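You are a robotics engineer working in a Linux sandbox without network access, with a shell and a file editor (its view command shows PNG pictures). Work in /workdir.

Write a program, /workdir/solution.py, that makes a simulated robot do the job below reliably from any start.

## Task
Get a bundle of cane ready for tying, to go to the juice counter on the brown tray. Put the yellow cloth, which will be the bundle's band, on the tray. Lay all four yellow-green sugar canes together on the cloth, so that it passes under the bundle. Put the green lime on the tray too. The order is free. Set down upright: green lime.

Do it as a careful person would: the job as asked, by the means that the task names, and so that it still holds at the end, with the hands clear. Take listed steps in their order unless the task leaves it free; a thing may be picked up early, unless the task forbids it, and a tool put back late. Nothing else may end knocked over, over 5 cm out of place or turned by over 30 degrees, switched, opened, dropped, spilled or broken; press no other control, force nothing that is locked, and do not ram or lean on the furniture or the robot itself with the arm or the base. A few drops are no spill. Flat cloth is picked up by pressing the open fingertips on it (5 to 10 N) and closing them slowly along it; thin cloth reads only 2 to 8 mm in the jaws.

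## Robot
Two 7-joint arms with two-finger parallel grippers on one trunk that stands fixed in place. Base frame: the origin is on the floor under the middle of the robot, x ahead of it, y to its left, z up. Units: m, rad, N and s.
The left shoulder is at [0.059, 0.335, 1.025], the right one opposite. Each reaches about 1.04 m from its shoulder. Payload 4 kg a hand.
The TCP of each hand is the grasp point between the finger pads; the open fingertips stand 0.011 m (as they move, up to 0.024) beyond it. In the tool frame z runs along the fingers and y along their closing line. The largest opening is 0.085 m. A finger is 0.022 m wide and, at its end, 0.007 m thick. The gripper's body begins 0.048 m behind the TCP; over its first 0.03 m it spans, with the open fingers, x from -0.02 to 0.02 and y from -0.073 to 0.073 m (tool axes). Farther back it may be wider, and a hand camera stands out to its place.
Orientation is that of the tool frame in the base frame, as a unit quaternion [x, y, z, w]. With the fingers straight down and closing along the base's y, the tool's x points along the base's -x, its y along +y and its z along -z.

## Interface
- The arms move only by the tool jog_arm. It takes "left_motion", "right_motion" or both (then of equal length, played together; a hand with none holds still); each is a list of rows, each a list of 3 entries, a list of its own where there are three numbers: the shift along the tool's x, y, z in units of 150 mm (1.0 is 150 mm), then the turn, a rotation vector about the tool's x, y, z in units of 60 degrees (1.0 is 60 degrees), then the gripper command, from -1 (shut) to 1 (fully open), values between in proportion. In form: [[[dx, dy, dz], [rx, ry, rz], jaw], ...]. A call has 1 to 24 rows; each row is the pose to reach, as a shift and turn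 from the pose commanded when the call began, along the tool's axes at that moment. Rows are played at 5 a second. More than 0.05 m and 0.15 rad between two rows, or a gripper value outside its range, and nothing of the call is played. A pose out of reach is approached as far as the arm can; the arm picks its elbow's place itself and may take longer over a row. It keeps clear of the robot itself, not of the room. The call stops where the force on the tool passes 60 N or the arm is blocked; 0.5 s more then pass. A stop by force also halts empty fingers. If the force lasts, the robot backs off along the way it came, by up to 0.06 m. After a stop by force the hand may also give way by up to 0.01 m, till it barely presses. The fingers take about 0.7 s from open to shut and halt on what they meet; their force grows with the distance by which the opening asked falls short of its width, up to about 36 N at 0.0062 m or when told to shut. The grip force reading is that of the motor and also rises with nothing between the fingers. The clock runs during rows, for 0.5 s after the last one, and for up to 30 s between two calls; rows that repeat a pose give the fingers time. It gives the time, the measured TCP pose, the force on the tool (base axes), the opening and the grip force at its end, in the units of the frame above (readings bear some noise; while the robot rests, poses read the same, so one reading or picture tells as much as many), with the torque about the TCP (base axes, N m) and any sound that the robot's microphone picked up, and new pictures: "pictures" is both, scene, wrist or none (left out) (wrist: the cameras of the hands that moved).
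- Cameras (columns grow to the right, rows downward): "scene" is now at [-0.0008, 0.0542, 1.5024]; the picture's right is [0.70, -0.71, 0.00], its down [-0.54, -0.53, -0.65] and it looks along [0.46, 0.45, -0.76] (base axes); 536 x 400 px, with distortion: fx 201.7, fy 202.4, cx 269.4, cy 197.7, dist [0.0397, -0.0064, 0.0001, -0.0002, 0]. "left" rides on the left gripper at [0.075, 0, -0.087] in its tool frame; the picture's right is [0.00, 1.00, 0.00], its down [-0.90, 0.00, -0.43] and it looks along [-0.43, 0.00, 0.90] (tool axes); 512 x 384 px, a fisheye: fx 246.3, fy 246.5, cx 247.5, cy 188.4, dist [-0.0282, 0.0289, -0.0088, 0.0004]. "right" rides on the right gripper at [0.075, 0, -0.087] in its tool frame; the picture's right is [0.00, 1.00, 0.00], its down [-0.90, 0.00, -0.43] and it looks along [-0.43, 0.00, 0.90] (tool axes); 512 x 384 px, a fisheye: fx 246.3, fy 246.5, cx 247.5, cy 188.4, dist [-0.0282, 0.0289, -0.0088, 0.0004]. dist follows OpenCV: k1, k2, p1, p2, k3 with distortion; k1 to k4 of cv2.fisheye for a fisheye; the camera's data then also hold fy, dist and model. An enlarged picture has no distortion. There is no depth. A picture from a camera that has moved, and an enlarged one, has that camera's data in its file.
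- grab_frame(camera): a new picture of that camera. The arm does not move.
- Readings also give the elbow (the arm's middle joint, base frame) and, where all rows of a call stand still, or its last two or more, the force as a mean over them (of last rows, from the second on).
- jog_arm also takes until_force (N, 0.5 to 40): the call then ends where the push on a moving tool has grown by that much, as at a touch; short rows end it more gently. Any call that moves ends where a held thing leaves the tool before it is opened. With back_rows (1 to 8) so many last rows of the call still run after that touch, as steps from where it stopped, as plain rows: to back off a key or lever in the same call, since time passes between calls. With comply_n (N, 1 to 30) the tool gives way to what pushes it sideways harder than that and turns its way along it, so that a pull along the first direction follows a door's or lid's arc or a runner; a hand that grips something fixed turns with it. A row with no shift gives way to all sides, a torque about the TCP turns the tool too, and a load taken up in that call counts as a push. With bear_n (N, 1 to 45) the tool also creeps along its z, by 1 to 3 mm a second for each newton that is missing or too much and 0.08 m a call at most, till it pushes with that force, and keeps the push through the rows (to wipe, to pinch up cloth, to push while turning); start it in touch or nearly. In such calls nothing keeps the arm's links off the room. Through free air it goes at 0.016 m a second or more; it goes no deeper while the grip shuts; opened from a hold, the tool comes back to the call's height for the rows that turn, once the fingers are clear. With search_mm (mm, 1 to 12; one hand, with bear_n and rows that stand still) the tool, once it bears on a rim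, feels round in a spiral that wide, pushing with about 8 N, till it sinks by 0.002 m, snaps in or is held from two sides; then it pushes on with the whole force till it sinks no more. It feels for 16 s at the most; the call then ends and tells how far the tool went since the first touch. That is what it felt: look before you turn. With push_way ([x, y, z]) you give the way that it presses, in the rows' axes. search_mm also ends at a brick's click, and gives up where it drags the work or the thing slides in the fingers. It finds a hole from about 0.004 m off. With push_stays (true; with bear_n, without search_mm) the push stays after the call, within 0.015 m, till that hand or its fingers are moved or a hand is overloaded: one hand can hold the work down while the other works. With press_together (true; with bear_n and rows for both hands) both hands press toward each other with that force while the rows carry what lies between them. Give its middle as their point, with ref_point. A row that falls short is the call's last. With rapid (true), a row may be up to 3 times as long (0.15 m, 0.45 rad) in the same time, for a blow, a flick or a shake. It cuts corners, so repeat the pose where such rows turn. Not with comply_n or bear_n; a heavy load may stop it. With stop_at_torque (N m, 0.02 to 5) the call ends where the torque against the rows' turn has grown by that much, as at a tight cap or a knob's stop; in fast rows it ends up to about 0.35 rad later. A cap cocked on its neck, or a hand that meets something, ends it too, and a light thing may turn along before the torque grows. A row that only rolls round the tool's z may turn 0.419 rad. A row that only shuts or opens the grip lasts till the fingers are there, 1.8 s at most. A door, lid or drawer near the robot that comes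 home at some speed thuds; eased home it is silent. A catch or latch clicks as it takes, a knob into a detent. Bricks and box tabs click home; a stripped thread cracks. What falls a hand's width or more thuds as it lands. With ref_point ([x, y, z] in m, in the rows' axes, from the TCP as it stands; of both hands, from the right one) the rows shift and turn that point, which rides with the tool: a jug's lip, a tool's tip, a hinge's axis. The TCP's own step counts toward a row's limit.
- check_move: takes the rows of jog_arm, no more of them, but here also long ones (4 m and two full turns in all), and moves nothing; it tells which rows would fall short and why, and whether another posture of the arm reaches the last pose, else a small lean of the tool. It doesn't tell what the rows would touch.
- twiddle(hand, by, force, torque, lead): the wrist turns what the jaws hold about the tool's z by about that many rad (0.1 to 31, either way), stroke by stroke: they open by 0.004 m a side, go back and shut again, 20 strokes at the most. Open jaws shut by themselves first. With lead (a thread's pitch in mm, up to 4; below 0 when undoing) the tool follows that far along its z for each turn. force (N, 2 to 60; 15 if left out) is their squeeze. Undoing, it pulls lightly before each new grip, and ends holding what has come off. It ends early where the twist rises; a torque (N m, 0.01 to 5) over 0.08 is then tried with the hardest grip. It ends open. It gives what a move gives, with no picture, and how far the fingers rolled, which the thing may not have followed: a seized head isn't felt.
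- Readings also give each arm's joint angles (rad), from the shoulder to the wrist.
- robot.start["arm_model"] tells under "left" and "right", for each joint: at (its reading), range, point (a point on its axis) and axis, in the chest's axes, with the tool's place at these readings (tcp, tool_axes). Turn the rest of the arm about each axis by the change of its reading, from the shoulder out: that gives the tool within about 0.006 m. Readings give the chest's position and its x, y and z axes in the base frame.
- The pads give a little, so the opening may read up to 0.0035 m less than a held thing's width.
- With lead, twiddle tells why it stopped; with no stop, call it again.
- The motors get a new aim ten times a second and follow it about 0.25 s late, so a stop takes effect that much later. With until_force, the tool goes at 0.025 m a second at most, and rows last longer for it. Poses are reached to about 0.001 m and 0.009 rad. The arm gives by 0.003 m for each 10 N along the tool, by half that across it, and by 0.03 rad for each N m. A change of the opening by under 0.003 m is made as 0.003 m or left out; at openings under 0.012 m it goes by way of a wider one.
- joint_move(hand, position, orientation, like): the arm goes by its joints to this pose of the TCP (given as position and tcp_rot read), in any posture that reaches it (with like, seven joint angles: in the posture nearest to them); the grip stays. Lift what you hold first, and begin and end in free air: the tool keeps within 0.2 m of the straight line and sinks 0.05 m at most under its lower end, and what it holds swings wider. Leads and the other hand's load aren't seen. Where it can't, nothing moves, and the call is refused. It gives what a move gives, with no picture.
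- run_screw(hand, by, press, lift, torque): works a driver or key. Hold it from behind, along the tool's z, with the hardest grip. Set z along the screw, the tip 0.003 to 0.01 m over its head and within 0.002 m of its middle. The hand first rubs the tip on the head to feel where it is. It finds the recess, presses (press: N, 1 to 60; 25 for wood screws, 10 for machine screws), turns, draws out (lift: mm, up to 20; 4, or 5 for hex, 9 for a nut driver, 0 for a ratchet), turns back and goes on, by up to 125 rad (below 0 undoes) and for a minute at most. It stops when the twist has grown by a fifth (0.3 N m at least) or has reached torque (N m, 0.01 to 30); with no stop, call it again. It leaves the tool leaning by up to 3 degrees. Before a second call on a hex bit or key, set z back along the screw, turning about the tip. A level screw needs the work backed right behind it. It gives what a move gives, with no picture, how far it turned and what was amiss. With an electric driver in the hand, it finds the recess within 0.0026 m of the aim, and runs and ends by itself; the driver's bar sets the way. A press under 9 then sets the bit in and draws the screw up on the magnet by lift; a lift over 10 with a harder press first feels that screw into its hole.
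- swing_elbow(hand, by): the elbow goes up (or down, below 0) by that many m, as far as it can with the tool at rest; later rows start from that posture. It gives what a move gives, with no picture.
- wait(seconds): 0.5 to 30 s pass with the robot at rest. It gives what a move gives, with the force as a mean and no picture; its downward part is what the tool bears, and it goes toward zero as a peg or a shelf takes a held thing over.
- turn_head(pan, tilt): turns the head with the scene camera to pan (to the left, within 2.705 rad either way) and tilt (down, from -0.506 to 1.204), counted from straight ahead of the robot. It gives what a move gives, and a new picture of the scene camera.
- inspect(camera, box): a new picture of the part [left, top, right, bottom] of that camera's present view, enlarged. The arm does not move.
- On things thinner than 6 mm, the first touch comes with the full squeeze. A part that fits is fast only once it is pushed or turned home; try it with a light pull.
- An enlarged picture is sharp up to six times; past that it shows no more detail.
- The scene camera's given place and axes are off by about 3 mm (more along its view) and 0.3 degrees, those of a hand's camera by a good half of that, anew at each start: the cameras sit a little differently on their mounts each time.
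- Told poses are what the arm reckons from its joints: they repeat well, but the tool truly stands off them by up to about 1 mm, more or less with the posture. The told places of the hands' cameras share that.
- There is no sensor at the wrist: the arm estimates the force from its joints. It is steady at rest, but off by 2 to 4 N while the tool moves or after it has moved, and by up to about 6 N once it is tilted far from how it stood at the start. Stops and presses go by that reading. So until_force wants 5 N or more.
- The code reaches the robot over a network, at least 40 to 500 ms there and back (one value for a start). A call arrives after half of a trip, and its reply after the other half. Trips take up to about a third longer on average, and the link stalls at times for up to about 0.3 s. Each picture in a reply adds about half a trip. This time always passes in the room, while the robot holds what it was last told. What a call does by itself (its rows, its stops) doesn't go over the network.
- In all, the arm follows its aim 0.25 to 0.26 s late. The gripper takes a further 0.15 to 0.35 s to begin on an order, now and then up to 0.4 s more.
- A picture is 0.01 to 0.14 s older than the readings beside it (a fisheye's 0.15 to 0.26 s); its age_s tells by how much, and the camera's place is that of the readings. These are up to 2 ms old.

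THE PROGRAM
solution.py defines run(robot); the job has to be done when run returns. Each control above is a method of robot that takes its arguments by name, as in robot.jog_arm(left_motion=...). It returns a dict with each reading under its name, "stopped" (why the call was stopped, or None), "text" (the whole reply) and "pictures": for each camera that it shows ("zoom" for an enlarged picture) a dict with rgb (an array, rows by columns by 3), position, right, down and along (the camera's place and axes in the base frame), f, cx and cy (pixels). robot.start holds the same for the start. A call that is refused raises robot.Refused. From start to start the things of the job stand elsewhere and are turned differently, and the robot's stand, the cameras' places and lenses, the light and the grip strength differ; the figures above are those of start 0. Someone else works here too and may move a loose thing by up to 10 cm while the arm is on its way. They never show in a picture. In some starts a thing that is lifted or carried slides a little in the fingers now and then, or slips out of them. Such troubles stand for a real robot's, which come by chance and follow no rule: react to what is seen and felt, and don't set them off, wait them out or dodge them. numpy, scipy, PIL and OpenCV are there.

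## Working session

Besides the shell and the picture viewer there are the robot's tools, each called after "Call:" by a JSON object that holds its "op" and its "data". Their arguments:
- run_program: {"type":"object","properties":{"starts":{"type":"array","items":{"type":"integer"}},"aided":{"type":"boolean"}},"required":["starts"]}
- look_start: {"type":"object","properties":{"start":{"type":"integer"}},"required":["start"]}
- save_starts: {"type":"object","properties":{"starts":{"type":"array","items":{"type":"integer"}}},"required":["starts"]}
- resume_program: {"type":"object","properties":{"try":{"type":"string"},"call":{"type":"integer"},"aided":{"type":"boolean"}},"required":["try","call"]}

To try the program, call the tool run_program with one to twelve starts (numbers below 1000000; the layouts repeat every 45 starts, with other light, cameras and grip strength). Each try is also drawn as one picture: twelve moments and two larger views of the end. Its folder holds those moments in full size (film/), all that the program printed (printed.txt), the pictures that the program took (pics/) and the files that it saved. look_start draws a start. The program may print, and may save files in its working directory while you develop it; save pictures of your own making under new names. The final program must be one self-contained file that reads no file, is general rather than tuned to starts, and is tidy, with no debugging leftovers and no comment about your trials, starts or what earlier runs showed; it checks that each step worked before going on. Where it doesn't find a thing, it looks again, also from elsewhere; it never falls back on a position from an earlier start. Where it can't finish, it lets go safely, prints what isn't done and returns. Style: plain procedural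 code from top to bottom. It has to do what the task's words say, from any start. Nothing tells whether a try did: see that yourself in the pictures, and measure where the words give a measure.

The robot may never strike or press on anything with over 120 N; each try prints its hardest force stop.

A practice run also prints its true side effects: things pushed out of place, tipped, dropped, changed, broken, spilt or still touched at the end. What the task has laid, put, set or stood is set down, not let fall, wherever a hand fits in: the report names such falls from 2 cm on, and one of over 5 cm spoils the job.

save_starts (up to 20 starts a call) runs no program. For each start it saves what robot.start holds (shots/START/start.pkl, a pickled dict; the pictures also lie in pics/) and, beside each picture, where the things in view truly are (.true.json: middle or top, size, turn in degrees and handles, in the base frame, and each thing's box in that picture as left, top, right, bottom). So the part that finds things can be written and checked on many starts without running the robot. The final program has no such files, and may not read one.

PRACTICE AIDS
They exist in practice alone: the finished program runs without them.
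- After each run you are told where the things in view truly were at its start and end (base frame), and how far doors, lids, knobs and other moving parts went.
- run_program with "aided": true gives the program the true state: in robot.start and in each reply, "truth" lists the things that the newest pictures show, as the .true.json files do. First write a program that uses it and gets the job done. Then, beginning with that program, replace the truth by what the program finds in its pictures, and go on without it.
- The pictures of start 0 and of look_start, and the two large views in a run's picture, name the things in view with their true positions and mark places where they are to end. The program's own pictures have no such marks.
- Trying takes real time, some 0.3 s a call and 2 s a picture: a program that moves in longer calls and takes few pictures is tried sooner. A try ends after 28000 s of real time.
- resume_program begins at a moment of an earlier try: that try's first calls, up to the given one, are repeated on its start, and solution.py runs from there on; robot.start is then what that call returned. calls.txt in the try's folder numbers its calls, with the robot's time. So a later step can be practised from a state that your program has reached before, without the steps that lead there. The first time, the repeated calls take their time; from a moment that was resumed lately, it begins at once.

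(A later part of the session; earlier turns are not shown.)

```bash
cd /workdir && cat src/2_see.py
```

```text
# ---------------------------------------------------------------- seeing

def project(picture, points):
    """Columns and rows at which points appear in a picture."""
    offset = np.asarray(points, float) - picture["position"]
    x, y, z = offset @ picture["right"], offset @ picture["down"], offset @ picture["along"]
    k, sideways = picture["dist"], np.hypot(x, y) + 1e-12
    if picture["model"] == "fisheye":
        r = np.minimum(np.arctan2(sideways, z), 1.5)
        r = r * np.polyval([k[3], k[2], k[1], k[0], 1], r ** 2)
    else:
        r = np.tan(np.minimum(np.arctan2(sideways, z), 1.1))
        r = np.where(r < 1.9, r * np.polyval([k[4], k[1], k[0], 1], r ** 2), 9)
    return picture["f"] * r * x / sideways + picture["cx"], picture["fy"] * r * y / sideways + picture["cy"]


def chroma(rgb):
    """Log ratios of red and of blue to green, which hardly change with the brightness."""
    logs = np.log(rgb + 6)
    return logs[..., 0] - logs[..., 1], logs[..., 2] - logs[..., 1]


def colour_cast(rgb, earlier):
    """Chroma of a picture's greys, sought near the camera's earlier one if there is any."""
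    red, blue = chroma(rgb)
    usable = (rgb[..., 1] > 40) & (rgb.max(axis=2) < 240)
    cast = np.zeros(2) if earlier is None else earlier
    for radius in (0.3, 0.15, 0.08) if earlier is None else (0.07,):
        grey = usable & (np.hypot(red - cast[0], blue - cast[1]) < radius)
        if grey.sum() > 3000:
            cast = np.array([np.median(red[grey]), np.median(blue[grey])])
    return cast


def gripper_mask(picture, hand):
    """The pixels of a hand's picture that its gripper covers or that lie outside the lens's circle."""
    position, rotation = pose(hand)
    inner, tip = opening_of(hand) / 2, fingertip_reach(opening_of(hand))
    half = np.array([(0.035, 0, -0.061), (0.035, min(0.01, 0.4 * inner), -0.061),
                     (-0.011, inner - 0.003, tip - 0.045), (-0.011, inner, tip), (0.009, inner, tip - 0.002),
                     (0.009, inner + 0.008, tip - 0.002), (0.011, inner + 0.011, tip - 0.018),
                     (0.013, inner + 0.012, tip - 0.039), (0.013, inner + 0.03, tip - 0.044),
                     (0.013, 0.06 + 0.4 * inner, -0.066), (0.013, 0.08, -0.1), (0.04, 0, -0.11)])
    outline = np.vstack([np.linspace(a, b, 6) for a, b in zip(half, half[1:])])
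    outline = np.vstack([outline, outline[::-1] * [1, -1, 1]])
    mask = np.ones(picture["rgb"].shape[:2], np.uint8)
    cv2.circle(mask, (int(picture["cx"]), int(picture["cy"])), int(1.05 * picture["f"]), 0, -1)
    pixels = np.column_stack(project(picture, position + outline @ rotation.T))
    cv2.fillPoly(mask, [np.round(pixels).astype(np.int32)], 1)
    return cv2.dilate(mask, np.ones((7, 7), np.uint8))


def arms_mask(picture):
    """The pixels of the head's picture that the arms cover."""
    mask = np.zeros(picture["rgb"].shape[:2], np.uint8)
    for hand in SIDE:
        position, rotation = pose(hand)
        joints = [state["shoulder"][hand], np.array(state["reading"][hand + "_elbow"]),
                  wrist_of(position, rotation), position - 0.04 * rotation[:, 2]]
        for point in np.vstack([np.linspace(a, b, 12) for a, b in zip(joints, joints[1:])]):
            column, row = project(picture, point)
            depth = max(0.15, (point - picture["position"]) @ picture["along"])
            cv2.circle(mask, (int(column), int(row)), int(0.06 * picture["f"] / depth), 1, -1)
    return mask


def latest_picture(camera):
    """That camera's picture in the last reading, made ready for top_view."""
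    picture = dict(state["reading"]["pictures"][camera])
    picture["smooth"] = cv2.GaussianBlur(picture["rgb"].astype(np.float32), (0, 0), 0.6)
    picture["cast"] = state["cast"][camera] = colour_cast(picture["smooth"], state["cast"].get(camera))
    picture["hidden"] = arms_mask(picture) if camera == "scene" else gripper_mask(picture, camera)
    return picture


def colours_at(picture, points):
    """Masks of the colours that the picture shows in the directions of a grid of points."""
    columns, rows = (pixels.astype(np.float32) for pixels in project(picture, points))
    rgb = cv2.remap(picture["smooth"], columns, rows, cv2.INTER_LINEAR)
    known = cv2.remap(1 - picture["hidden"], columns, rows, cv2.INTER_NEAREST) > 0
    red, blue = chroma(rgb)
    red, yellow = red - picture["cast"][0], picture["cast"][1] - blue
    warm = (red > np.maximum(0.255 - 0.3 * yellow, -0.08)) | (rgb[..., 0] > 244)  # overexposure clips the red
    cloth = (yellow > 0.45) & warm & (red < 0.3 * yellow)
    colours = {
        "cloth": cloth,
        "cane": (yellow > 0.27) & (yellow < 1.0) & (np.abs(red) < 0.1) & (red < 0.17 * yellow) & ~cloth,
        "lime": (yellow > 0.3) & (red < -0.22 * yellow) & (red > -0.9 * yellow),
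        "tray": (red > 0.17) & (yellow > 0.15 * red) & (yellow < 1.15 * red),
        "deep brown": (red - 0.6 * yellow > 0.18) & (yellow > 0.3 * red) & (red < 0.6),
        "teal": (red < -0.3) & (yellow < -0.5 * red),
        "dark green": (red < -0.2) & (yellow > -0.2 * red) & (yellow < -red),
    }
    view = {kind: mask & known & (rgb.max(axis=2) > 14) for kind, mask in colours.items()}
    return dict(view, points=points, known=known, brightness=np.log(rgb.mean(axis=2) + 6), eye=picture["position"])


def top_view(picture, centre, reach, cell):
    """The level plane through centre as the picture shows it, sorted by colour."""
    steps = np.arange(-reach, reach, cell)
    x, y = np.meshgrid(centre[0] + steps, centre[1] + steps)
    return dict(colours_at(picture, np.dstack([x, y, np.full_like(x, centre[2])])), cell=cell)


def disc(diameter, cell):
    size = max(3, int(round(diameter / cell)) | 1)
    return cv2.getStructuringElement(cv2.MORPH_ELLIPSE, (size, size))


def cleaned(view, kind):
    """A colour's mask without specks, thin fringes and pinholes."""
    mask = cv2.morphologyEx(view[kind].astype(np.uint8), cv2.MORPH_CLOSE, disc(0.004, view["cell"]))
    width = 0.005 if kind in ("tray", "teal") else 0.011
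    return cv2.morphologyEx(mask, cv2.MORPH_OPEN, disc(width, view["cell"])) > 0


def shape_points(kind):
    """Points, about a thing's middle, whose hull is its shape."""
    length, width = HALF_SIZE[kind]
    turn = np.linspace(0, 2 * np.pi, 24, endpoint=False) + 0.01
    cos, sin = np.cos(turn), np.sin(turn)
    if kind == "lime":
        return length * np.array([(c * np.cos(up), s * np.cos(up), np.sin(up))
                                  for up in np.linspace(-1.4, 1.4, 13) for c, s in zip(cos, sin)])
    if kind == "cane":
        return np.array([(end, width * c, width * s) for end in (-length, length) for c, s in zip(cos, sin)])
    corner = 0.03 if kind == "tray" else 0.0
    return np.column_stack([np.sign(cos) * (length - corner) + corner * cos,
                            np.sign(sin) * (width - corner) + corner * sin, 0 * turn])


def outside_silhouette(points, shape, place, z, eye):
    """Distance of points on the plane z from the silhouette that a shape at (x, y, yaw) casts on it."""
    cos, sin = np.cos(place[2]), np.sin(place[2])
    body = shape @ np.array([[cos, sin, 0], [-sin, cos, 0], [0, 0, 1]]) + [place[0], place[1], z]
    flat = eye[:2] + (body[:, :2] - eye[:2]) * ((z - eye[2]) / (body[:, 2:] - eye[2]))
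    hull = flat[cv2.convexHull((flat - place[:2]).astype(np.float32), returnPoints=False)[:, 0]]
    sides = np.roll(hull, -1, axis=0) - hull
    normals = sides[:, ::-1] * [1, -1] / (np.linalg.norm(sides, axis=1, keepdims=True) + 1e-12)
    return (points[..., :2] @ normals.T - np.sum(normals * hull, axis=1)).max(axis=-1)


def best_match(view, kind, mask, cover):
    """Rough (x, y, yaw) at which the thing's box best fills the mask, and the share that it fills."""
    length, width = HALF_SIZE[kind]
    stride = max(1, int(round((0.004 if kind == "cane" else 0.009) / view["cell"])))
    cell = stride * view["cell"]
    margin = int(0.08 / view["cell"])
    crop = (slice(max(0, rows.min() - margin), rows.max() + margin, stride),
            slice(max(0, columns.min() - margin), columns.max() + margin, stride))
    hit = mask[crop].astype(np.float32)
    gain = hit - (view["known"] & (mask == 0) & ~cover)[crop]
    steps = np.arange(-int(np.hypot(length, width) / cell) - 3, int(np.hypot(length, width) / cell) + 4) * cell
    grid = np.dstack(np.meshgrid(steps, steps))
    best = (-np.inf, None)
    for yaw in np.arange(0, np.pi / 2 if length == width else np.pi, 0.06):
        distance = box_distance(grid, {"kind": kind, "at": np.zeros(3), "yaw": yaw})
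        inside = np.clip(0.5 - distance / cell, 0, 1).astype(np.float32)
        fringe = ((distance > cell) & (distance < 3 * cell)).astype(np.float32)
        score = (cv2.filter2D(gain, -1, inside, borderType=cv2.BORDER_CONSTANT)
                 - 0.4 * cv2.filter2D(hit, -1, fringe, borderType=cv2.BORDER_CONSTANT)) / inside.sum()
        peak = np.unravel_index(score.argmax(), score.shape)
        if score[peak] > best[0]:
            best = (score[peak], np.array([*view["points"][crop][peak][:2], yaw]))
    return best[1], best[0]


def fit_outline(view, kind, mask, cover, place):
    """The thing whose silhouette follows the mask's free edges, starting from a rough (x, y, yaw)."""
    z, shape, square = view["points"][0, 0, 2], shape_points(kind), np.ones((3, 3), np.uint8)
    free = view["known"] & ~mask & ~cover
    edge = ((mask & (cv2.dilate(free.astype(np.uint8), square) > 0))
            | (free & (cv2.dilate(mask.astype(np.uint8), square) > 0)))
    points = view["points"][edge]
    for band in (0.02, 0.008):
        near = points[np.abs(outside_silhouette(points, shape, place, z, view["eye"])) < band]
        if len(near) < 12:
            return None
        near, start = near[::len(near) // 700 + 1], place
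        place = start + least_squares(
            lambda step: np.r_[outside_silhouette(near, shape, start + step, z, view["eye"]), 0.05 * step],
            np.zeros(3), loss="soft_l1", f_scale=band / 5, x_scale=[1, 1, 8], max_nfev=20).x
    thing = {"kind": kind, "at": at_height(place, z), "yaw": place[2]}
    around = box_distance(view["points"], thing) < 0.05
    distance = np.full(mask.shape, 1.0)
    distance[around] = outside_silhouette(view["points"][around], shape, place, z, view["eye"])
    inside, fringe = distance < 0, (distance > 0.005) & (distance < 0.013)
    thing["shown"] = (inside & mask).sum() / max(1, inside.sum())
    thing["missing"] = (inside & free).sum() / max(1, inside.sum())
    thing["spill"] = (fringe & mask).sum() / max(1, fringe.sum())
    thing["cells"] = distance < -0.001
    return thing


def find_tray(picture, near, reach):
    view = top_view(picture, at_height(near, TRAY_RIM - 0.002), reach + 0.27, 0.002 + reach / 250)
    mask = cleaned(view, "tray")
    if mask.sum() * view["cell"] ** 2 < 0.015:
        return None
    load = cleaned(view, "cloth") | cleaned(view, "cane") | cleaned(view, "lime")
    cover = cv2.dilate(load.astype(np.uint8), disc(0.015, view["cell"])) > 0
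    weights = mask * np.where(view["deep brown"], 1.0, 0.25)  # reflections in the counter are paler
    tray = fit_outline(view, "tray", mask, cover, best_match(view, "tray", weights, cover)[0])
    return tray if tray and tray["shown"] > 0.15 and tray["missing"] < 0.3 and tray["spill"] < 0.4 else None


def find_cloth(picture, near, reach):
    """The cloth, with the "outline", "middle" and "area" (1 when open) of what shows of it."""
    view = top_view(picture, at_height(near, support_height(near) + CLOTH_THICKNESS), reach + 0.18,
                    0.002 + reach / 250)
    mask = cleaned(view, "cloth")
    if mask.sum() * view["cell"] ** 2 < 0.004:
        return None
    cover = cv2.dilate(cleaned(view, "cane").astype(np.uint8), disc(0.012, view["cell"])) > 0
    cloth = fit_outline(view, "cloth", mask, cover, best_match(view, "cloth", mask, cover)[0])
    if cloth is None or cloth["shown"] < 0.08:
        return None
    labels = cv2.connectedComponents(mask.astype(np.uint8))[1]
    points = view["points"][np.isin(labels, np.unique(labels[mask & cloth["cells"]]))]
    cloth["outline"] = cv2.convexHull(points[:, :2].astype(np.float32))[:, 0].astype(float)
    cloth["middle"] = points.mean(axis=0)
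    cloth["area"] = len(points) * view["cell"] ** 2 / (2 * HALF_SIZE["cloth"][0]) ** 2
    return cloth


def settled(thing, eye):
    """A cane or the lime, moved along the line of sight until it rests on what is under it."""
    z = support_height(thing["at"]) + HALF_SIZE[thing["kind"]][1]
    return dict(thing, at=eye + (thing["at"] - eye) * (z - eye[2]) / (thing["at"][2] - eye[2]))


def find_canes(picture, near, reach):
    view = top_view(picture, at_height(near, support_height(near) + CANE_RADIUS), reach + 0.16,
                    0.0015 + reach / 300)
    mask, cover = cleaned(view, "cane"), np.zeros_like(view["known"])
    grooves = cv2.morphologyEx(view["brightness"], cv2.MORPH_BLACKHAT, disc(0.006, view["cell"])) > 0.06
    mask &= ~(grooves & (cv2.morphologyEx(mask.astype(np.uint8), cv2.MORPH_OPEN, disc(0.045, view["cell"])) > 0))
    canes = []
    for _ in range(CANES + 2):
        if mask.sum() * view["cell"] ** 2 < 0.002:
            break
        place, share = best_match(view, "cane", mask, cover)
        cane = fit_outline(view, "cane", mask, cover, place) if share > 0.2 else None
        if cane is None:
            break
        mask = cv2.morphologyEx((mask & ~cane["cells"]).astype(np.uint8), cv2.MORPH_OPEN,
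                                disc(0.011, view["cell"])) > 0
        if cane["shown"] > 0.35 and cane["missing"] < 0.35:
            canes.append(settled(cane, view["eye"]))
    return canes


def find_lime(picture, near, reach):
    view = top_view(picture, at_height(near, support_height(near) + LIME_RADIUS), reach + 0.06,
                    0.001 + reach / 300)
    count, labels, stats, _ = cv2.connectedComponentsWithStats(cleaned(view, "lime").astype(np.uint8))
    limes = []
    for label in range(1, count):
        if not 0.0007 < stats[label, cv2.CC_STAT_AREA] * view["cell"] ** 2 < 0.007:
            continue
        blob = np.zeros(labels.shape, np.uint8)
        cv2.fillConvexPoly(blob, cv2.convexHull(cv2.findNonZero((labels == label).astype(np.uint8))), 1)
        place = np.array([*view["points"][blob > 0].mean(axis=0)[:2], 0.0])
        lime = fit_outline(view, "lime", blob > 0, np.zeros_like(view["known"]), place)
        if lime and lime["shown"] > 0.4 and lime["missing"] < 0.3 and lime["spill"] < 0.1:
            limes.append(settled(lime, view["eye"]))
    return min(limes, key=lambda lime: lime["missing"] + lime["spill"], default=None)


def peel_tones(picture, lime, directions):
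    """How yellow the peel looks in those directions from the lime's middle, and how far each can be trusted."""
    points = lime["at"] + (LIME_RADIUS - 0.0015) * directions
    sight = picture["position"] - points
    facing = np.sum(sight * directions, axis=1) / np.linalg.norm(sight, axis=1)
    columns, rows = (pixels[None].astype(np.float32) for pixels in project(picture, points))
    rgb = cv2.remap(cv2.GaussianBlur(picture["smooth"], (0, 0), 3), columns, rows, cv2.INTER_LINEAR)[0]
    red, green, blue = (rgb * np.exp([-picture["cast"][0], 0, -picture["cast"][1]])).T ** 2.2
    return (red - blue) / np.maximum(green - blue, 1), np.clip(facing - 0.5, 0, 0.3)  # less blue is less gloss


def lime_top(views):
    """The way that the lime's top points: that of the turn which best matches its peel to the views."""
    directions = Rotation.random(500, 0).apply(UP)
    tones, trust = np.array([peel_tones(picture, lime, directions) for picture, lime in views]).transpose(1, 0, 2)
    seen = trust.sum(axis=0) > 0.01
    tones, weights = np.average(tones[:, seen], 0, trust[:, seen]), np.minimum(trust.sum(axis=0)[seen], 0.3)
    turns = Rotation.random(24000, 1).as_matrix()
    x, y, z = (directions[seen] @ turns).astype(np.float32).transpose(2, 0, 1)
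    cell = np.pi / len(PEEL)
    expected = cv2.remap(np.hstack([PEEL, PEEL]), (np.arctan2(-y, -x) / cell - 0.5) % PEEL.shape[1],
                         np.arctan2(np.hypot(x, y), z) / cell - 0.5, cv2.INTER_LINEAR, borderMode=cv2.BORDER_REPLICATE)
    expected -= np.average(expected, 1, weights)[:, None]
    return turns[np.argmax(expected @ (weights * tones) / np.sqrt(expected ** 2 @ weights)), :, 2]


def find_bottle(picture, near, reach):
    """The spray bottle, from the lower edge of its teal label."""
    view = top_view(picture, at_height(near, COUNTER + 0.012), reach, 0.003)
    points = view["points"][cleaned(view, "teal")]
    if len(points) < 150:
        return None
    distance = np.linalg.norm(points - view["eye"], axis=1)
    front = points[distance < np.percentile(distance, 1) + 0.025].mean(axis=0)
    foot = at_height(front + 0.008 * unit(heading_of(front - view["eye"])), COUNTER)
    return {"kind": "bottle", "at": foot, "yaw": state["fixtures"][0]["yaw"] if state["fixtures"] else state["ahead"]}


def square_to_wall(picture, heading):
    """The direction, nearest to the heading, that most of the room's level edges share or cross."""
    view = top_view(picture, at_height(0.7 * unit(state["ahead"]), COUNTER), 0.55, 0.004)
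    dy, dx = np.gradient(cv2.GaussianBlur(view["brightness"], (0, 0), 2.0))
    weights = np.minimum(np.hypot(dx, dy), 0.05) * cv2.erode(view["known"].astype(np.uint8), disc(0.06, 0.004))
    votes, angles = np.histogram(np.arctan2(dy, dx) % (np.pi / 2), 180, (0, np.pi / 2), weights=weights)
    return heading + wrap(angles[gaussian_filter1d(votes, 4, mode="wrap").argmax()] - heading, np.pi / 2)


def find_fixtures(picture):
    """The dispenser's parts and the wall. The spacing of its green button and sign tells the distance."""
    cell = 0.002
    headings, slopes = np.meshgrid(state["ahead"] + np.arange(-1.1, 1.1, cell), np.arange(-0.35, 0.05, cell))
    view = colours_at(picture, picture["position"] + np.dstack([np.cos(headings), np.sin(headings), slopes]))
    mask = cv2.morphologyEx(view["dark green"].astype(np.uint8), cv2.MORPH_CLOSE, disc(0.014, cell))
    blobs = []
    for contour in cv2.findContours(mask, cv2.RETR_EXTERNAL, cv2.CHAIN_APPROX_SIMPLE)[0]:
        moments = cv2.moments(cv2.convexHull(contour))
        if moments["m00"] > 100:
            blobs.append((headings[0, 0] + cell * moments["m10"] / moments["m00"],
                          slopes[0, 0] + cell * moments["m01"] / moments["m00"], moments["m00"] * cell ** 2))
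    for (heading, slope, area), (sign_heading, sign_slope, sign_area) in permutations(blobs, 2):
        distance = SIGN_ABOVE_BUTTON / max(sign_slope - slope, 1e-3)
        button = picture["position"] + distance * (unit(heading) + slope * UP)
        if abs(sign_heading - heading) < 0.02 and abs(button[2] - BUTTON_HEIGHT) < 0.03 and 4 < sign_area / area < 9:
            yaw = square_to_wall(picture, heading)
            return [{"kind": kind, "at": button + depth * unit(yaw), "yaw": yaw}
                    for kind, depth in BEHIND_BUTTON.items()]
    return []
```

```bash
cd /workdir && sed -n 1,380p src/3_job.py
```

```text
# ---------------------------------------------------------------- keeping track of the things

def look(robot, hand, waypoint):
    move(robot, {hand: way_to(hand, waypoint)}, pictures="wrist")
    return latest_picture(hand)


def note_tray(tray):
    """Keep the tray, the hand that works at it, and the axis of it along which the canes are to lie."""
    if state["placer"] is None:
        state["placer"] = min(SIDE, key=lambda hand: apart(tray["at"], state["shoulder"][hand]))
        state["axis"] = radial(state["placer"], tray["at"])
        state["lime_end"] = 1 if apart(tray["at"], state["shoulder"][state["placer"]]) < 0.7 else -1
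    state["tray"] = tray
    state["axis"] += wrap(tray["yaw"] - state["axis"], np.pi / 2)


def note_canes(found, looked_at):
    """Put the canes found in place of the remembered ones, at the places where looked_at is true."""
    def among(cane, canes):
        return any(apart(cane["at"], other["at"]) < 0.025 for other in canes)

    expected = [cane for cane in state["canes"] if looked_at(cane["at"])]
    found = [cane for cane in found if looked_at(cane["at"]) or among(cane, expected)]
    state["canes"] = found + [cane for cane in state["canes"] if not looked_at(cane["at"]) and not among(cane, found)]
    return found


def note_unknown(picture):
    """Take from a wide view the things whose places are not known."""
    near, reach = 0.72 * unit(state["ahead"]), 0.55
    tray = None if state["tray"] else find_tray(picture, near, reach)
    if tray and tray["shown"] > 0.4:
        note_tray(tray)
    cloth = None if state["cloth"] else find_cloth(picture, near, reach)
    if cloth and cloth["area"] > 0.25:
        state["cloth"] = cloth
    state["lime"] = state["lime"] or find_lime(picture, near, reach)
    state["bottle"] = state["bottle"] or find_bottle(picture, near, reach)
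    for cane in find_canes(picture, near, reach):
        if not on_tray(cane["at"]) and all(apart(cane["at"], known["at"]) > 0.03 for known in state["canes"]):
            state["canes"].append(cane)


def search(robot, kind):
    """Look over the counter from one place after another until a thing of that kind is found."""
    canes_known = len(state["canes"])
    for camera, turn in (("scene", 0), ("left", 0.4), ("right", -0.4), ("scene", 0.5), ("scene", -0.5),
                         ("left", 0), ("right", 0)):
        move(robot, {hand: way_to(hand, standby(hand)) for hand in SIDE})
        if camera == "scene":
            state["reading"] = robot.turn_head(pan=state["ahead"] + turn, tilt=0.6)
            picture = latest_picture(camera)
            state["fixtures"] = state["fixtures"] or find_fixtures(picture)
        else:
            target = at_height(0.72 * unit(state["ahead"] + turn), COUNTER)
            picture = look(robot, camera, looking_at(camera, target, radial(camera, target), 0.6, 0.42))
        note_unknown(picture)
        if len(state["canes"]) > canes_known if kind == "cane" else state[kind]:
            return
    raise Trouble(f"the search for the {kind} found nothing")


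def look_at_tray(robot):
    """Clear the hands, with one of them over the tray, and note what lies on it."""
    for _ in range(4):
        if state["tray"] is None:
            search(robot, "tray")
        hand, expected = state["placer"], state["tray"]["at"]
        target = tray_point(-0.04, -0.035 * tray_is_crosswise() + (0, 0.03, -0.03)[state["troubles"] % 3], COUNTER)
        paths = {hand: way_to(hand, looking_at(hand, target, state["axis"], 0.44, 0.34))}
        if np.linalg.norm(pose(OTHER[hand])[0] - standby(OTHER[hand])[0]) > 0.02:
            paths[OTHER[hand]] = way_to(OTHER[hand], standby(OTHER[hand]))
        move(robot, paths, pictures="wrist")
        picture = latest_picture(hand)
        tray = state["tray"] = find_tray(picture, expected, 0.15)
        if tray:
            note_tray(tray)
            if apart(tray["at"], expected) < 0.04:
                break
    else:
        raise Trouble("the tray is not where it seemed to be")
    cloth, lime = find_cloth(picture, tray["at"], 0.2), find_lime(picture, tray["at"], 0.22)
    for kind, found in (("cloth", cloth), ("lime", lime)):
        if found and on_tray(found["at"], -0.04 if kind == "lime" else -0.2):
            state[kind] = found
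        elif state[kind] and on_tray(state[kind]["at"]):
            state[kind] = None
    note_canes(find_canes(picture, tray["at"], 0.2), lambda point: on_tray(point, -0.03))


def forget(thing):
    state["canes"] = [cane for cane in state["canes"] if cane is not thing]
    if state["lime"] is thing:
        state["lime"] = None


def found_again(picture, thing):
    """The thing as a close picture shows it. Someone may have moved it, or it may have rolled."""
    near = thing["at"]
    if thing["kind"] == "cane":
        canes = note_canes(find_canes(picture, near, 0.13), lambda point: apart(point, near) < 0.13)
        canes = [cane for cane in canes if apart(cane["at"], near) < 0.02 or not is_laid(cane)]
        found = min(canes, key=lambda cane: apart(cane["at"], near), default=None)
    elif thing["kind"] == "lime":
        found = state["lime"] = find_lime(picture, near, 0.15)
    else:
        found = state["cloth"] = find_cloth(picture, near, 0.15)
    if found is None:
        raise Trouble(f"the {thing['kind']} is not where it was")
    return found


# ---------------------------------------------------------------- the places on the tray

def tray_axes():
    """Unit vectors along the laid canes, and across them away from the side that they come from."""
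    return unit(state["axis"]), SIDE[state["placer"]] * unit(state["axis"] + np.pi / 2)


def tray_point(along, across, z):
    ahead, aside = tray_axes()
    return at_height(state["tray"]["at"] + along * ahead + across * aside, z)


def tray_offsets(point):
    return tuple((point - state["tray"]["at"]) @ axis for axis in tray_axes())


def tray_is_crosswise():
    """Whether the canes lie along the tray's short side, which they only just fit."""
    return abs(wrap(state["tray"]["yaw"] - state["axis"], np.pi)) > np.pi / 4


def cloth_goal():
    along, across = (0, -0.06) if tray_is_crosswise() else (-0.04, 0)
    return tray_point(along * state["lime_end"], across, TRAY_FLOOR + CLOTH_THICKNESS)


def lime_goal():
    along, across = (0.04, 0.125) if tray_is_crosswise() else (0.143, 0.075)
    return {"kind": "lime", "at": tray_point(along * state["lime_end"], across, TRAY_FLOOR + LIME_RADIUS), "yaw": 0.0}


def band():
    """Middle and half width of the cloth where the canes' middles are to lie; None if it is not there."""
    cloth = state["cloth"]
    if cloth is None or not on_tray(cloth["middle"], 0.06):
        return None
    line = cloth_goal() + np.arange(-0.2, 0.25, 0.002)[:, None] * tray_axes()[1]
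    outline = cloth["outline"].astype(np.float32)
    chord = [point for point in line if cv2.pointPolygonTest(outline, (point[0], point[1]), False) > 0]
    return ((chord[0] + chord[-1]) / 2, apart(chord[0], chord[-1]) / 2) if len(chord) > 70 else None


def band_offsets(thing):
    """How far a thing lies from the band's middle, along and across the canes."""
    offset = thing["at"] - band()[0]
    return tuple(offset @ axis for axis in tray_axes())


def is_laid(cane):
    """Whether a cane lies straight across the cloth, inside the rim. A few corrections have to do."""
    if band() is None:
        return False
    along, across = band_offsets(cane)
    skew = abs(wrap(cane["yaw"] - state["axis"], np.pi))
    play = (0.009 if tray_is_crosswise() else 0.015) if state["corrections"] < 4 else 0.04
    return abs(across) < band()[1] - 0.012 and abs(along) < play and skew < 0.15


def free_slot(cane):
    """The farthest place on the band with room for this cane and the fingers; None if there is none."""
    middle, half_width = band()
    others = [other for other in state["canes"] if other is not cane]
    for across in np.arange(min(1.5 * SLOT_PITCH, half_width - 0.016), 0.016 - min(half_width, 0.1), -0.002):
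        slot = {"kind": "cane", "at": middle + across * tray_axes()[1] + CANE_RADIUS * UP, "yaw": state["axis"]}
        if all(box_distance(slot["at"], other) > SLOT_PITCH - CANE_RADIUS - 0.002 and gap(slot, other) > 0.004
               for other in others):
            return slot
    return None


def cloth_is_done():
    """Whether the cloth lies square in its place, or as near to that as sliding it gets, or under a cane."""
    cloth = state["cloth"]
    if band() is None:
        return False
    inside = all(on_tray(point) for point in cloth["outline"])
    square = abs(wrap(cloth["yaw"] - state["axis"], np.pi / 2)) < 0.2 and apart(cloth["at"], cloth_goal()) < 0.025
    return (inside and (square or state["slides"] >= 3)) or any(is_laid(cane) for cane in state["canes"])


def lime_is_done():
    """Whether the lime lies on the tray's floor and leaves room for the bundle."""
    lime = state["lime"]
    if lime is None or not on_tray(lime["at"], RIM_WIDTH + 0.008):
        return False
    along, across = band_offsets(lime) if band() else (1, 1)
    return abs(across) > 0.13 or abs(along) > 0.168


def canes_are_done():
    across = [band_offsets(cane)[1] for cane in state["canes"] if is_laid(cane)]
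    return len(across) >= CANES and np.ptp(across) < (CANES - 1) * 2 * CANE_RADIUS + 0.01


# ---------------------------------------------------------------- the cloth

def press_on(robot, hand, point, rotation, opening, leeway=0.023):
    """Set the fingertips lightly on the surface at the point, or on what lies up to leeway above it."""
    waypoint = tips_at(point, rotation, opening)
    move(robot, {hand: way_to(hand, raised(waypoint, 0.045)) + [raised(waypoint, 0.035)]})
    if feel_to(robot, hand, raised(waypoint, -0.012), 0.017) > 0.012 + leeway:
        raise Trouble("something is under the fingertips")


def slide(robot, hand, start, end, heading, turn, opening):
    """Press the fingertips on what lies at start and take it along to end, turning it on the way."""
    tilt = max(least_tilt(hand, start, heading - turn / 2), least_tilt(hand, end, heading + turn / 2))
    if tilt > MOST_TILT:
        raise Trouble("that is out of reach")
    opening = np.clip(2 * (obstacle_distance(start, state["tray"]) - FINGER_THICKNESS), 0, opening)  # off the rim
    press_on(robot, hand, start, tool_frame(heading - turn / 2, tilt), opening)
    path = [tips_at(start + share * (end - start), tool_frame(heading + (share - 0.5) * turn, tilt), opening)
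            for share in np.linspace(0, 1, 13)]
    height = pose(hand)[0][2] - path[0][0][2]
    move(robot, {hand: [raised(waypoint, height) for waypoint in path[1:]]}, bear_n=5)


def leading_corner(cloth, end):
    """The far (1) or near (-1) corner of the hem toward the tray, with the cloth square to it or aslant."""
    ahead, aside = tray_axes()
    bearing = end * np.pi / 4 - ENTRY_SKEW
    outward = np.cos(bearing) * aside + np.sin(bearing) * ahead
    return at_height(cloth["outline"][np.argmax(cloth["outline"] @ outward[:2])], cloth["at"][2])


def entry_offsets(cloth):
    """Where the cloth is to cross the tray's rim, as offsets from the tray's middle."""
    along, across = HALF_SIZE["tray"][::-1] if tray_is_crosswise() else HALF_SIZE["tray"]
    play = max(0, along - RIM_WIDTH - HALF_SIZE["cloth"][0] - 0.025)
    return np.clip(tray_offsets(cloth["at"])[0], -play, play), -across


def lift_corner(robot, cloth, end):
    """Pinch a leading corner of the cloth and draw it over the tray's rim."""
    hand, heading = state["placer"], state["axis"]
    along, rim = entry_offsets(cloth)
    goal = tray_point(along + end * 0.07, rim + RIM_WIDTH + ENTRY_DEPTH[end], TRAY_RIM)
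    corner = leading_corner(cloth, end)
    inward = PINCH_INSET * unit(heading_of(cloth["middle"] - corner))
    tilt = max(least_tilt(hand, point + 0.02 * UP, heading) for point in (corner + inward, goal))
    if tilt > MOST_TILT:
        raise Trouble("the cloth is out of reach")
    rotation = tool_frame(heading, tilt)
    picture = look(robot, hand, tips_at(corner + inward - 0.09 * rotation[:, 2], rotation, FULL_OPENING))
    before, corner = corner, leading_corner(found_again(picture, cloth), end)
    if apart(corner, before) > 0.02:
        raise Trouble("the cloth has been moved")
    start = at_height(corner + inward, COUNTER + CLOTH_THICKNESS)
    start -= max(0, tray_offsets(start)[1] - rim + 0.027) * tray_axes()[1]
    press_on(robot, hand, start, rotation, 0.02)
    state["taken"] = hand, pose(hand)
    move(robot, {hand: [(*pose(hand), opening) for opening in (0.012, 0.006, 0.0)]}, bear_n=7)
    if not holds(hand):
        raise Trouble("the pinch caught no cloth")
    state["line_ups"] = 0
    path = [at_height(point, COUNTER + PINCH_LIFT) for point in (start, start + 0.75 * (goal - start))] + [goal]
    move(robot, {hand: [tips_at(point, rotation, 0) for point in path]}, step=0.015)
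    set_jaws(robot, hand, 0.035)
    state["taken"] = None


def place_cloth(robot):
    """One step toward the cloth lying flat and square on the tray.

    A hem dragged squarely against the rim folds under, so the cloth goes in aslant, far corner first.
    """
    if state["cloth"] is None:
        search(robot, "cloth")
        return
    hand, cloth = state["placer"], state["cloth"]
    if not on_tray(cloth["middle"], RIM_WIDTH):
        target = cloth["middle"] - 0.03 * unit(state["axis"])
        cloth = found_again(look(robot, hand, looking_at(hand, target, state["axis"], 0.44, 0.3)), cloth)
    turn = wrap(state["axis"] - cloth["yaw"], np.pi / 2)
    slant = wrap(turn + SIDE[hand] * ENTRY_SKEW, np.pi / 2)
    along, rim = entry_offsets(cloth)
    ready = tray_point(along, rim - 0.015 - HALF_SIZE["cloth"][0] * (np.cos(ENTRY_SKEW) + np.sin(ENTRY_SKEW)),
                       COUNTER + CLOTH_THICKNESS)
    corners = {end: leading_corner(cloth, end) for end in (1, -1)}
    depths = {end: tray_offsets(corners[end])[1] - rim for end in corners}
    if on_tray(cloth["middle"], RIM_WIDTH + 0.06):
        state["slides"] += 1
        slide(robot, hand, cloth["at"], cloth_goal(), radial(hand, cloth["at"]), turn, FULL_OPENING)
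    elif depths[1] < RIM_WIDTH + 0.025:
        lined_up = apart(cloth["at"], ready) < 0.025 and abs(slant) < 0.15
        if not lined_up and state["line_ups"] < 2 and not on_tray(cloth["at"], -0.03):
            state["line_ups"] += 1
            slide(robot, hand, cloth["at"], ready, radial(hand, cloth["at"]), slant, FULL_OPENING)
        else:
            lift_corner(robot, cloth, 1)
    elif depths[-1] < 0.004:
        lift_corner(robot, cloth, -1)
    else:
        hem = tray_offsets(0.4 * corners[1] + 0.6 * corners[-1])
        start = tray_point(hem[0], max(hem[1] - 0.025, rim + RIM_WIDTH + 0.015), cloth_goal()[2])
        end = cloth_goal() + (HALF_SIZE["cloth"][0] - hem[1] + tray_offsets(start)[1]) * tray_axes()[1]
        slide(robot, hand, start, end, state["axis"], 0.0, 0.0)


# ---------------------------------------------------------------- carrying a cane or the lime

def heading_for(hand, thing):
    heading = radial(hand, thing["at"])
    return heading + wrap(thing["yaw"] - heading, np.pi) if thing["kind"] == "cane" else heading


def tilt_for(hand, thing):
    return least_tilt(hand, thing["at"], heading_for(hand, thing), GRIP_TILT)


def gripping(thing, heading, tilt, opening):
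    """Waypoint with the pads at the thing's middle and the fingertips just clear of what it rests on."""
    radius, rotation = HALF_SIZE[thing["kind"]][1], tool_frame(heading, tilt)
    stretch = 0.07 * max(0, tilt - MOST_TILT)  # a flat hand holds higher up and nearer the tips
    depth = min(0.018 - stretch, (radius - 0.003 - HALF_FINGER * np.sin(tilt)) / np.cos(tilt))
    return thing["at"] + stretch * UP + (depth - fingertip_reach(2 * radius)) * rotation[:, 2], rotation, opening


def neighbours(thing):
    others = state["canes"] + [state["lime"], state["bottle"], state["tray"]]
    return [other for other in others if other and other is not thing]


def finger_room(cane, shift=0):
    """Free space beside a cane's middle, as it lies or after a shift."""
    return min(obstacle_distance(cane["at"] + shift, other) for other in neighbours(cane)) - CANE_RADIUS


def open_width(thing):
    """Opening that goes round the thing and between its neighbours."""
    if thing["kind"] == "lime":
        return 2 * LIME_RADIUS + 0.016
    return 2 * CANE_RADIUS + np.clip(finger_room(thing) - FINGER_THICKNESS, 0.006, 0.023)


def approach(thing, heading, tilt, slope):
    """Waypoints for a first look at the thing, a close look and the grip, on a line of that slope."""
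    position, rotation, opening = gripping(thing, heading, tilt, open_width(thing))
    back = np.sin(slope) * UP - np.cos(slope) * unit(heading)
    return [(position + 0.17 * back, rotation, FULL_OPENING), (position + 0.065 * back, rotation, opening),
            (position, rotation, opening)]


def room_for(hand, thing, path, landing):
    """Least free space round the hand on its way in to the thing, on its way out with it and at the landing."""
    def on_way_out(waypoint, height):
        ways = [way for way in ways_out(waypoint, height)[1:]
                if all(reaches(hand, *step[:2], STRETCHED_REACH) for step in way)]
        return max((clearances(way, things).min() for way in ways), default=-1)

    things = tall_things() + (neighbours(thing) if thing["kind"] == "lime" else [])
    to_look = on_way_out(path[0], TRAVEL_HEIGHT)
    if to_look < 0:
        return -1
    to_land = 1 if on_tray(landing[0]) else clearances([landing, landing], things).min()
    return min(to_look, clearances(path, things).min(), on_way_out(path[-1], path[-1][0][2] + CARRY_LIFT), to_land)


def relay_place(thing, goal):
    """A free place at the counter's front, on the way to the tray, that suits both hands."""
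    beside = on_tray(thing["at"], -0.1)
    start = tray_point(0, -0.6, COUNTER) if beside else thing["at"] + drawn_forward(thing["at"])
    places = []
    for share in np.arange(0.1, 0.9, 0.04):
        point = start + share * (cloth_goal() - start)
        place = dict(goal, at=at_height(point, COUNTER + HALF_SIZE[thing["kind"]][1]))
        room = 0.04 if thing["kind"] == "cane" else 0.06
```

```bash
cd /workdir && sed -n 380,680p src/3_job.py
```

```text
        room = 0.04 if thing["kind"] == "cane" else 0.06
        if all(gap(place, other) > room for other in neighbours(thing)):
            spread = max(apart(point, state["shoulder"][hand]) for hand in SIDE)
            places.append((sum(min(tilt_for(hand, place), 2) for hand in SIDE) + 0.3 * spread, place))
    return min(places, key=lambda option: option[0])[1] if places else None


def ways_to_take(thing, goal):
    """Each (cost, hand, heading, tilt, slope, end) that gets the thing to its goal or to a place on the way.

    Where a thing has been missed, another heading is preferred.
    """
    placer, relay, is_lime = state["placer"], relay_place(thing, goal), thing["kind"] == "lime"
    options = [(placer, goal, 0.0)]
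    if relay:
        options += [(hand, relay, max(tilt_for(placer, relay), tilt_for(placer, goal))) for hand in SIDE]
    liked = (0, 0.5, -0.5)[state["misses"] % 3] * is_lime
    for hand, end, second_leg in options:
        needed = tilt_for(hand, end)
        for turn in np.arange(-0.9, 0.91, 0.1) if is_lime else [0.0]:
            heading = heading_for(hand, thing) + turn
            least = max(least_tilt(hand, thing["at"], heading, GRIP_TILT), needed)
            tilts = [*np.arange(least, MOST_TILT, 0.1), MOST_TILT] if least < MOST_TILT else []
            if is_lime and not tilts and needed < MOST_TILT:
                tilts = [STRETCHED_TILT]
            for tilt in tilts:
                cramped = max(0, tilt - max(0.9, needed)) if end is goal else 0
                cost = tilt + second_leg + 8 * cramped + 0.3 * abs(turn - liked) + 0.5 * (tilt > MOST_TILT)
                yield cost, hand, heading, tilt, min(np.pi / 2, np.pi / 2 + 0.26 - tilt), end
                if is_lime and tilt > 0.9:  # level, under the spout
                    yield cost + 0.1, hand, heading, tilt, 0.1, end


def plan_carry(thing, goal, ready_hand=None):
    """The best way to take a thing: its "hand", "heading", "tilt", "slope", "end" and the "room" it has."""
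    best = {"cost": np.inf, "room": -1}
    for cost, hand, heading, tilt, slope, end in sorted(ways_to_take(thing, goal), key=lambda way: way[0]):
        cost += 0.15 * (hand != ready_hand)
        path = approach(thing, heading, tilt, slope)
        if cost < best["cost"] and reaches(hand, *path[-1][:2], STRETCHED_REACH):
            room = room_for(hand, thing, path, gripping(end, heading_for(hand, end), tilt, 0))
            way = dict(cost=cost + 40 * max(0, SAFE_GAP - room), room=room, hand=hand, heading=heading, tilt=tilt,
                       slope=slope, end=end)
            best = min(best, way, key=lambda option: option["cost"])
    return best


def grasp(robot, hand, thing, waypoint):
    width = 2 * HALF_SIZE[thing["kind"]][1]
    state["misses"] += 1
    if feel_to(robot, hand, waypoint, 0.003) > 0.25 * width:
        raise Trouble(f"the fingers did not get round the {thing['kind']}")
    state["taken"] = hand, pose(hand)
    set_jaws(robot, hand, width - 0.014)
    if not width - 0.009 < opening_of(hand) < width + 0.0003:  # any wider, and something else is in the jaws too
        raise Trouble(f"the {thing['kind']} is not rightly in the jaws")
    state["misses"] = 0


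def carry(robot, hand, thing, end, heading, tilt):
    """Take the gripped thing low over the counter to its end, and set it down with that heading and tilt."""
    height = pose(hand)[0][2] + CARRY_LIFT
    landing = gripping(end, heading, tilt, state["jaw"][hand])
    move(robot, {hand: way_to(hand, raised(landing, height - landing[0][2]), height)}, step=0.03)
    if holds(hand) and feel_to(robot, hand, raised(landing, -0.004), 0.009) > 0.016:
        raise Trouble(f"something is under the {thing['kind']}")
    if not holds(hand):
        forget(thing)
        raise Trouble(f"the {thing['kind']} has slipped out")
    thing.update(end)
    set_jaws(robot, hand, open_width(thing))
    state["taken"] = None


def roll_apart(robot, hand, cane):
    """Roll a cane away from the neighbour or the rim that leaves no room for a finger."""
    aside = unit(cane["yaw"] + np.pi / 2)
    shift = max((0.015 * aside, -0.015 * aside), key=lambda shift: finger_room(cane, shift))
    top = cane["at"] + CANE_RADIUS * UP
    slide(robot, hand, top, top + 2 * shift, heading_for(hand, cane), 0.0, 0.0)


def bring(robot, thing, goal):
    """Carry a thing to its goal on the tray, or else to where the hand at the tray takes it well."""
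    hand, stage = None, 0
    for _ in range(5):
        plan = plan_carry(thing, goal, hand)
        if plan["room"] < (LEAST_ROOM if stage else LEAST_ROOM - 0.03):  # a first look may show more room
            forget(thing)
            raise Trouble(f"no hand gets at the {thing['kind']}")
        if hand not in (None, plan["hand"]):
            return
        hand, path = plan["hand"], approach(thing, plan["heading"], plan["tilt"], plan["slope"])
        room_needed = FINGER_THICKNESS + (0.008 if state["misses"] else 0.002)
        if stage == 1 and thing["kind"] == "cane" and finger_room(thing) < room_needed:
            roll_apart(robot, hand, thing)
            return
        move(robot, {hand: way_to(hand, path[stage], COUNTER if stage else TRAVEL_HEIGHT)}, pictures="wrist")
        if state["reading"][hand + "_joint angles"][1] < -0.25:
            raise Trouble(f"the {hand} arm has wound up")
        picture = latest_picture(hand)
        if stage == 0 and thing["kind"] == "lime":
            state["bottle"] = find_bottle(picture, thing["at"], 0.22) or state["bottle"]
        before, thing = thing, found_again(picture, thing)
        moved = apart(thing["at"], before["at"])
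        if stage == 1 and moved < 0.008:
            break
        stage = int(moved < 0.03)
    else:
        raise Trouble(f"the {thing['kind']} does not lie still")
    heading = heading_for(hand, thing) if thing["kind"] == "cane" else plan["heading"]
    path = approach(thing, heading, plan["tilt"], plan["slope"])
    move(robot, {hand: [path[1]]})
    grasp(robot, hand, thing, path[2])
    carry(robot, hand, thing, plan["end"], heading_for(hand, plan["end"]), plan["tilt"])


def lime_is_hemmed_in():
    return state["lime"] is not None and plan_carry(state["lime"], lime_goal())["room"] < SAFE_GAP - 0.005


def place_lime(robot):
    """One step toward the lime being on the tray."""
    if state["lime"] is None:
        search(robot, "lime")
    else:
        state["upright"] = False
        bring(robot, state["lime"], lime_goal())


def lime_lean(robot, hand):
    """By how much the lime leans and toward which heading, from three close views of its peel."""
    views, at = [], state["lime"]["at"]
    for turn, tilt in ((0.7, 1.0), (-0.7, 1.0), (0, 0.3)):
        picture = look(robot, hand, looking_at(hand, at, radial(hand, at) + turn, tilt, 0.22))
        views.append((picture, found_again(picture, state["lime"])))
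        at = views[0][1]["at"]
        if apart(state["lime"]["at"], at) > 0.01:
            raise Trouble("the lime does not lie still")
    top = lime_top(views)
    return np.arccos(top[2]), heading_of(top)


def turning_place(lime):
    """A hand, and a free place beside the tray where that hand can both point straight down and lie flat."""
    def cost(option):
        hand, place = option
        room = min(gap(place, other) for other in neighbours(lime))
        return abs(apart(place["at"], state["shoulder"][hand]) - 0.6) + 10 * max(0, 0.13 - room)

    to_wall = state["fixtures"][0]["yaw"] if state["fixtures"] else state["axis"]
    aside = SIDE[state["placer"]] * unit(to_wall + np.pi / 2)
    points = tray_point(-0.025, 0, COUNTER + LIME_RADIUS) - np.arange(0.26, 0.61, 0.02)[:, None] * aside
    return min(((hand, dict(lime, at=point)) for hand in SIDE for point in points), key=cost)


def tilt_lime(robot, hand, place, heading, angle):
    """Grip the lime from straight above and set it down at the place, tilted back from the heading.

    The hand lands sideways to its arm, as in line with it the wrist would flip over.
    """
    def room(landing_heading):
        landing = gripping(place, landing_heading, angle, 0)
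        return clearances([landing, raised(landing, 0.1)], state["fixtures"] + neighbours(lime)).min()

    lime = state["lime"]
    path = approach(lime, heading, 0.0, np.pi / 2)
    move(robot, {hand: way_to(hand, path[1])})
    grasp(robot, hand, lime, path[2])
    carry(robot, hand, lime, place, max(radial(hand, place["at"]) + np.array([1.0, -1.0]), key=room), angle)


def stand_lime(robot):
    """Check that the lime on the tray is upright. If not, take it to the counter and stand it up there.

    From a slight lean it would roll on, so it is first laid on its side and then righted in one move.
    """
    placer = state["placer"]
    state["upright"] = lime_lean(robot, placer)[0] < MOST_LEAN
    if state["upright"]:
        return
    print("the lime lies tipped; standing it up")
    hand, place = turning_place(state["lime"])
    bring(robot, state["lime"], place)
    if apart(state["lime"]["at"], place["at"]) > 0.01:
        return
    move(robot, {placer: way_to(placer, standby(placer))})
    for _ in range(5):
        untwist(robot, hand)
        lean, heading = lime_lean(robot, hand)
        if lean < MOST_LEAN:
            return
        tilt_lime(robot, hand, place, heading, min(lean if lean < LYING_LEAN + 0.3 else lean - LYING_LEAN, MOST_TILT))


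def push_together(robot, canes):
    """Close the gaps between the laid canes with the shut fingertips, from one side and then the other."""
    hand, aside = state["placer"], tray_axes()[1]
    middle = band()[0]
    across = np.array([band_offsets(cane)[1] for cane in canes])
    centre = np.clip(across.mean(), -0.008, 0.008)
    for side, slack in ((-1, 0.002), (1, -0.004)):
        outer = max(side * across) + CANE_RADIUS + FINGER_THICKNESS
        inner = side * centre + len(canes) * CANE_RADIUS + FINGER_THICKNESS + slack
        if inner > outer - 0.002:
            continue
        start = middle + side * (outer + 0.011) * aside
        rotation = tool_frame(state["axis"], min(least_tilt(hand, start, state["axis"]), MOST_TILT))
        press_on(robot, hand, start, rotation, 0, 0.011)
        clear = pose(hand)[0] + 0.006 * UP
        end = clear - side * (outer + 0.011 - inner) * aside
        move(robot, {hand: [(clear, rotation, 0), (end, rotation, 0)]}, step=0.005, until_force=15)
        move(robot, {hand: [(pose(hand)[0] + 0.01 * side * aside, rotation, 0)]})


def place_canes(robot):
    """One step toward the four canes lying together on the cloth."""
    laid = [cane for cane in state["canes"] if is_laid(cane)]
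    loose = [cane for cane in state["canes"] if not is_laid(cane)]
    if len(laid) >= CANES:
        push_together(robot, laid)
        return
    if not loose:
        search(robot, "cane")
        return
    askew = [cane for cane in loose if gap(cane, state["tray"]) < 0]
    cane = min(askew or loose, key=lambda cane: apart(cane["at"], band()[0]) + (finger_room(cane) < FINGER_THICKNESS))
    goal = free_slot(cane)
    if askew:
        state["corrections"] += 1
        goal = goal or relay_place(cane, dict(cane, yaw=state["axis"]))
    if goal:
        bring(robot, cane, goal)
    elif laid and not askew:
        push_together(robot, laid)
    else:
        raise Trouble("there is no room for the cane")


# ---------------------------------------------------------------- the job

def let_go(robot):
    """Set down what a hand still holds, where it was taken or else on the spot, and open the hand."""
    taken, state["taken"] = state["taken"], None
    if taken is None or not holds(taken[0]):
        return
    hand, origin = taken[0], (*taken[1], state["jaw"][taken[0]])
    try:
        move(robot, {hand: way_to(hand, raised(origin, 0.02), origin[0][2] + CARRY_LIFT)}, step=0.03)
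    except Trouble as trouble:
        print(f"{trouble}; setting it down here")
    position, rotation, opening = here(hand)
    tips = position + fingertip_reach(opening) * rotation[:, 2]
    feel_to(robot, hand, tips_at(at_height(tips, COUNTER), rotation, opening), 0.03)
    set_jaws(robot, hand, min(opening_of(hand) + 0.02, FULL_OPENING))


def run(robot):
    start = robot.start
    shoulders = {hand: np.add(start["chest position"], start["arm_model"][hand]["point"][1]) for hand in SIDE}
    state.update(reading=start, shoulder=shoulders, ahead=start["head pan, tilt"][0], cast={},
                 jaw=dict.fromkeys(SIDE, FULL_OPENING), taken=None, placer=None, axis=None, lime_end=None,
                 tray=None, cloth=None, lime=None, bottle=None, canes=[], fixtures=[], upright=False,
                 line_ups=0, slides=0, corrections=0, misses=0, troubles=0)
    try:
        search(robot, "fixtures")
    except (Trouble, robot.Refused) as trouble:
        print(f"{trouble}; going on")
    parts = [("the cloth on the tray", cloth_is_done, place_cloth),
             ("the lime on the tray", lime_is_done, place_lime),
             ("the canes together on the cloth", canes_are_done, place_canes),
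             ("the lime upright", lambda: state["upright"], stand_lime)]
    tries_left = {place_cloth: 16, place_lime: 14, place_canes: 26, stand_lime: 4}
    undone = parts
    while state["troubles"] < 16:
        try:
            let_go(robot)
            for hand in SIDE:
                untwist(robot, hand)
            look_at_tray(robot)
            undone = [part for part in parts if not part[1]()]
            possible = {place_canes: band(), stand_lime: lime_is_done()}
            steps = [step for _, _, step in undone if tries_left[step] and possible.get(step, True)]
            if not steps:
                break
            if steps == [place_lime, place_canes] and lime_is_hemmed_in():
                steps.reverse()
            tries_left[steps[0]] -= 1
            steps[0](robot)
        except (Trouble, robot.Refused) as trouble:
            print(f"{trouble}; looking again")
            state["troubles"] += 1
    try:
        let_go(robot)
        move(robot, {hand: way_to(hand, standby(hand)) for hand in SIDE})
    except (Trouble, robot.Refused) as trouble:
        print(f"the hands could not be drawn back: {trouble}")
    print("not done: " + ", ".join(name for name, _, _ in undone) if undone else "done")
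```

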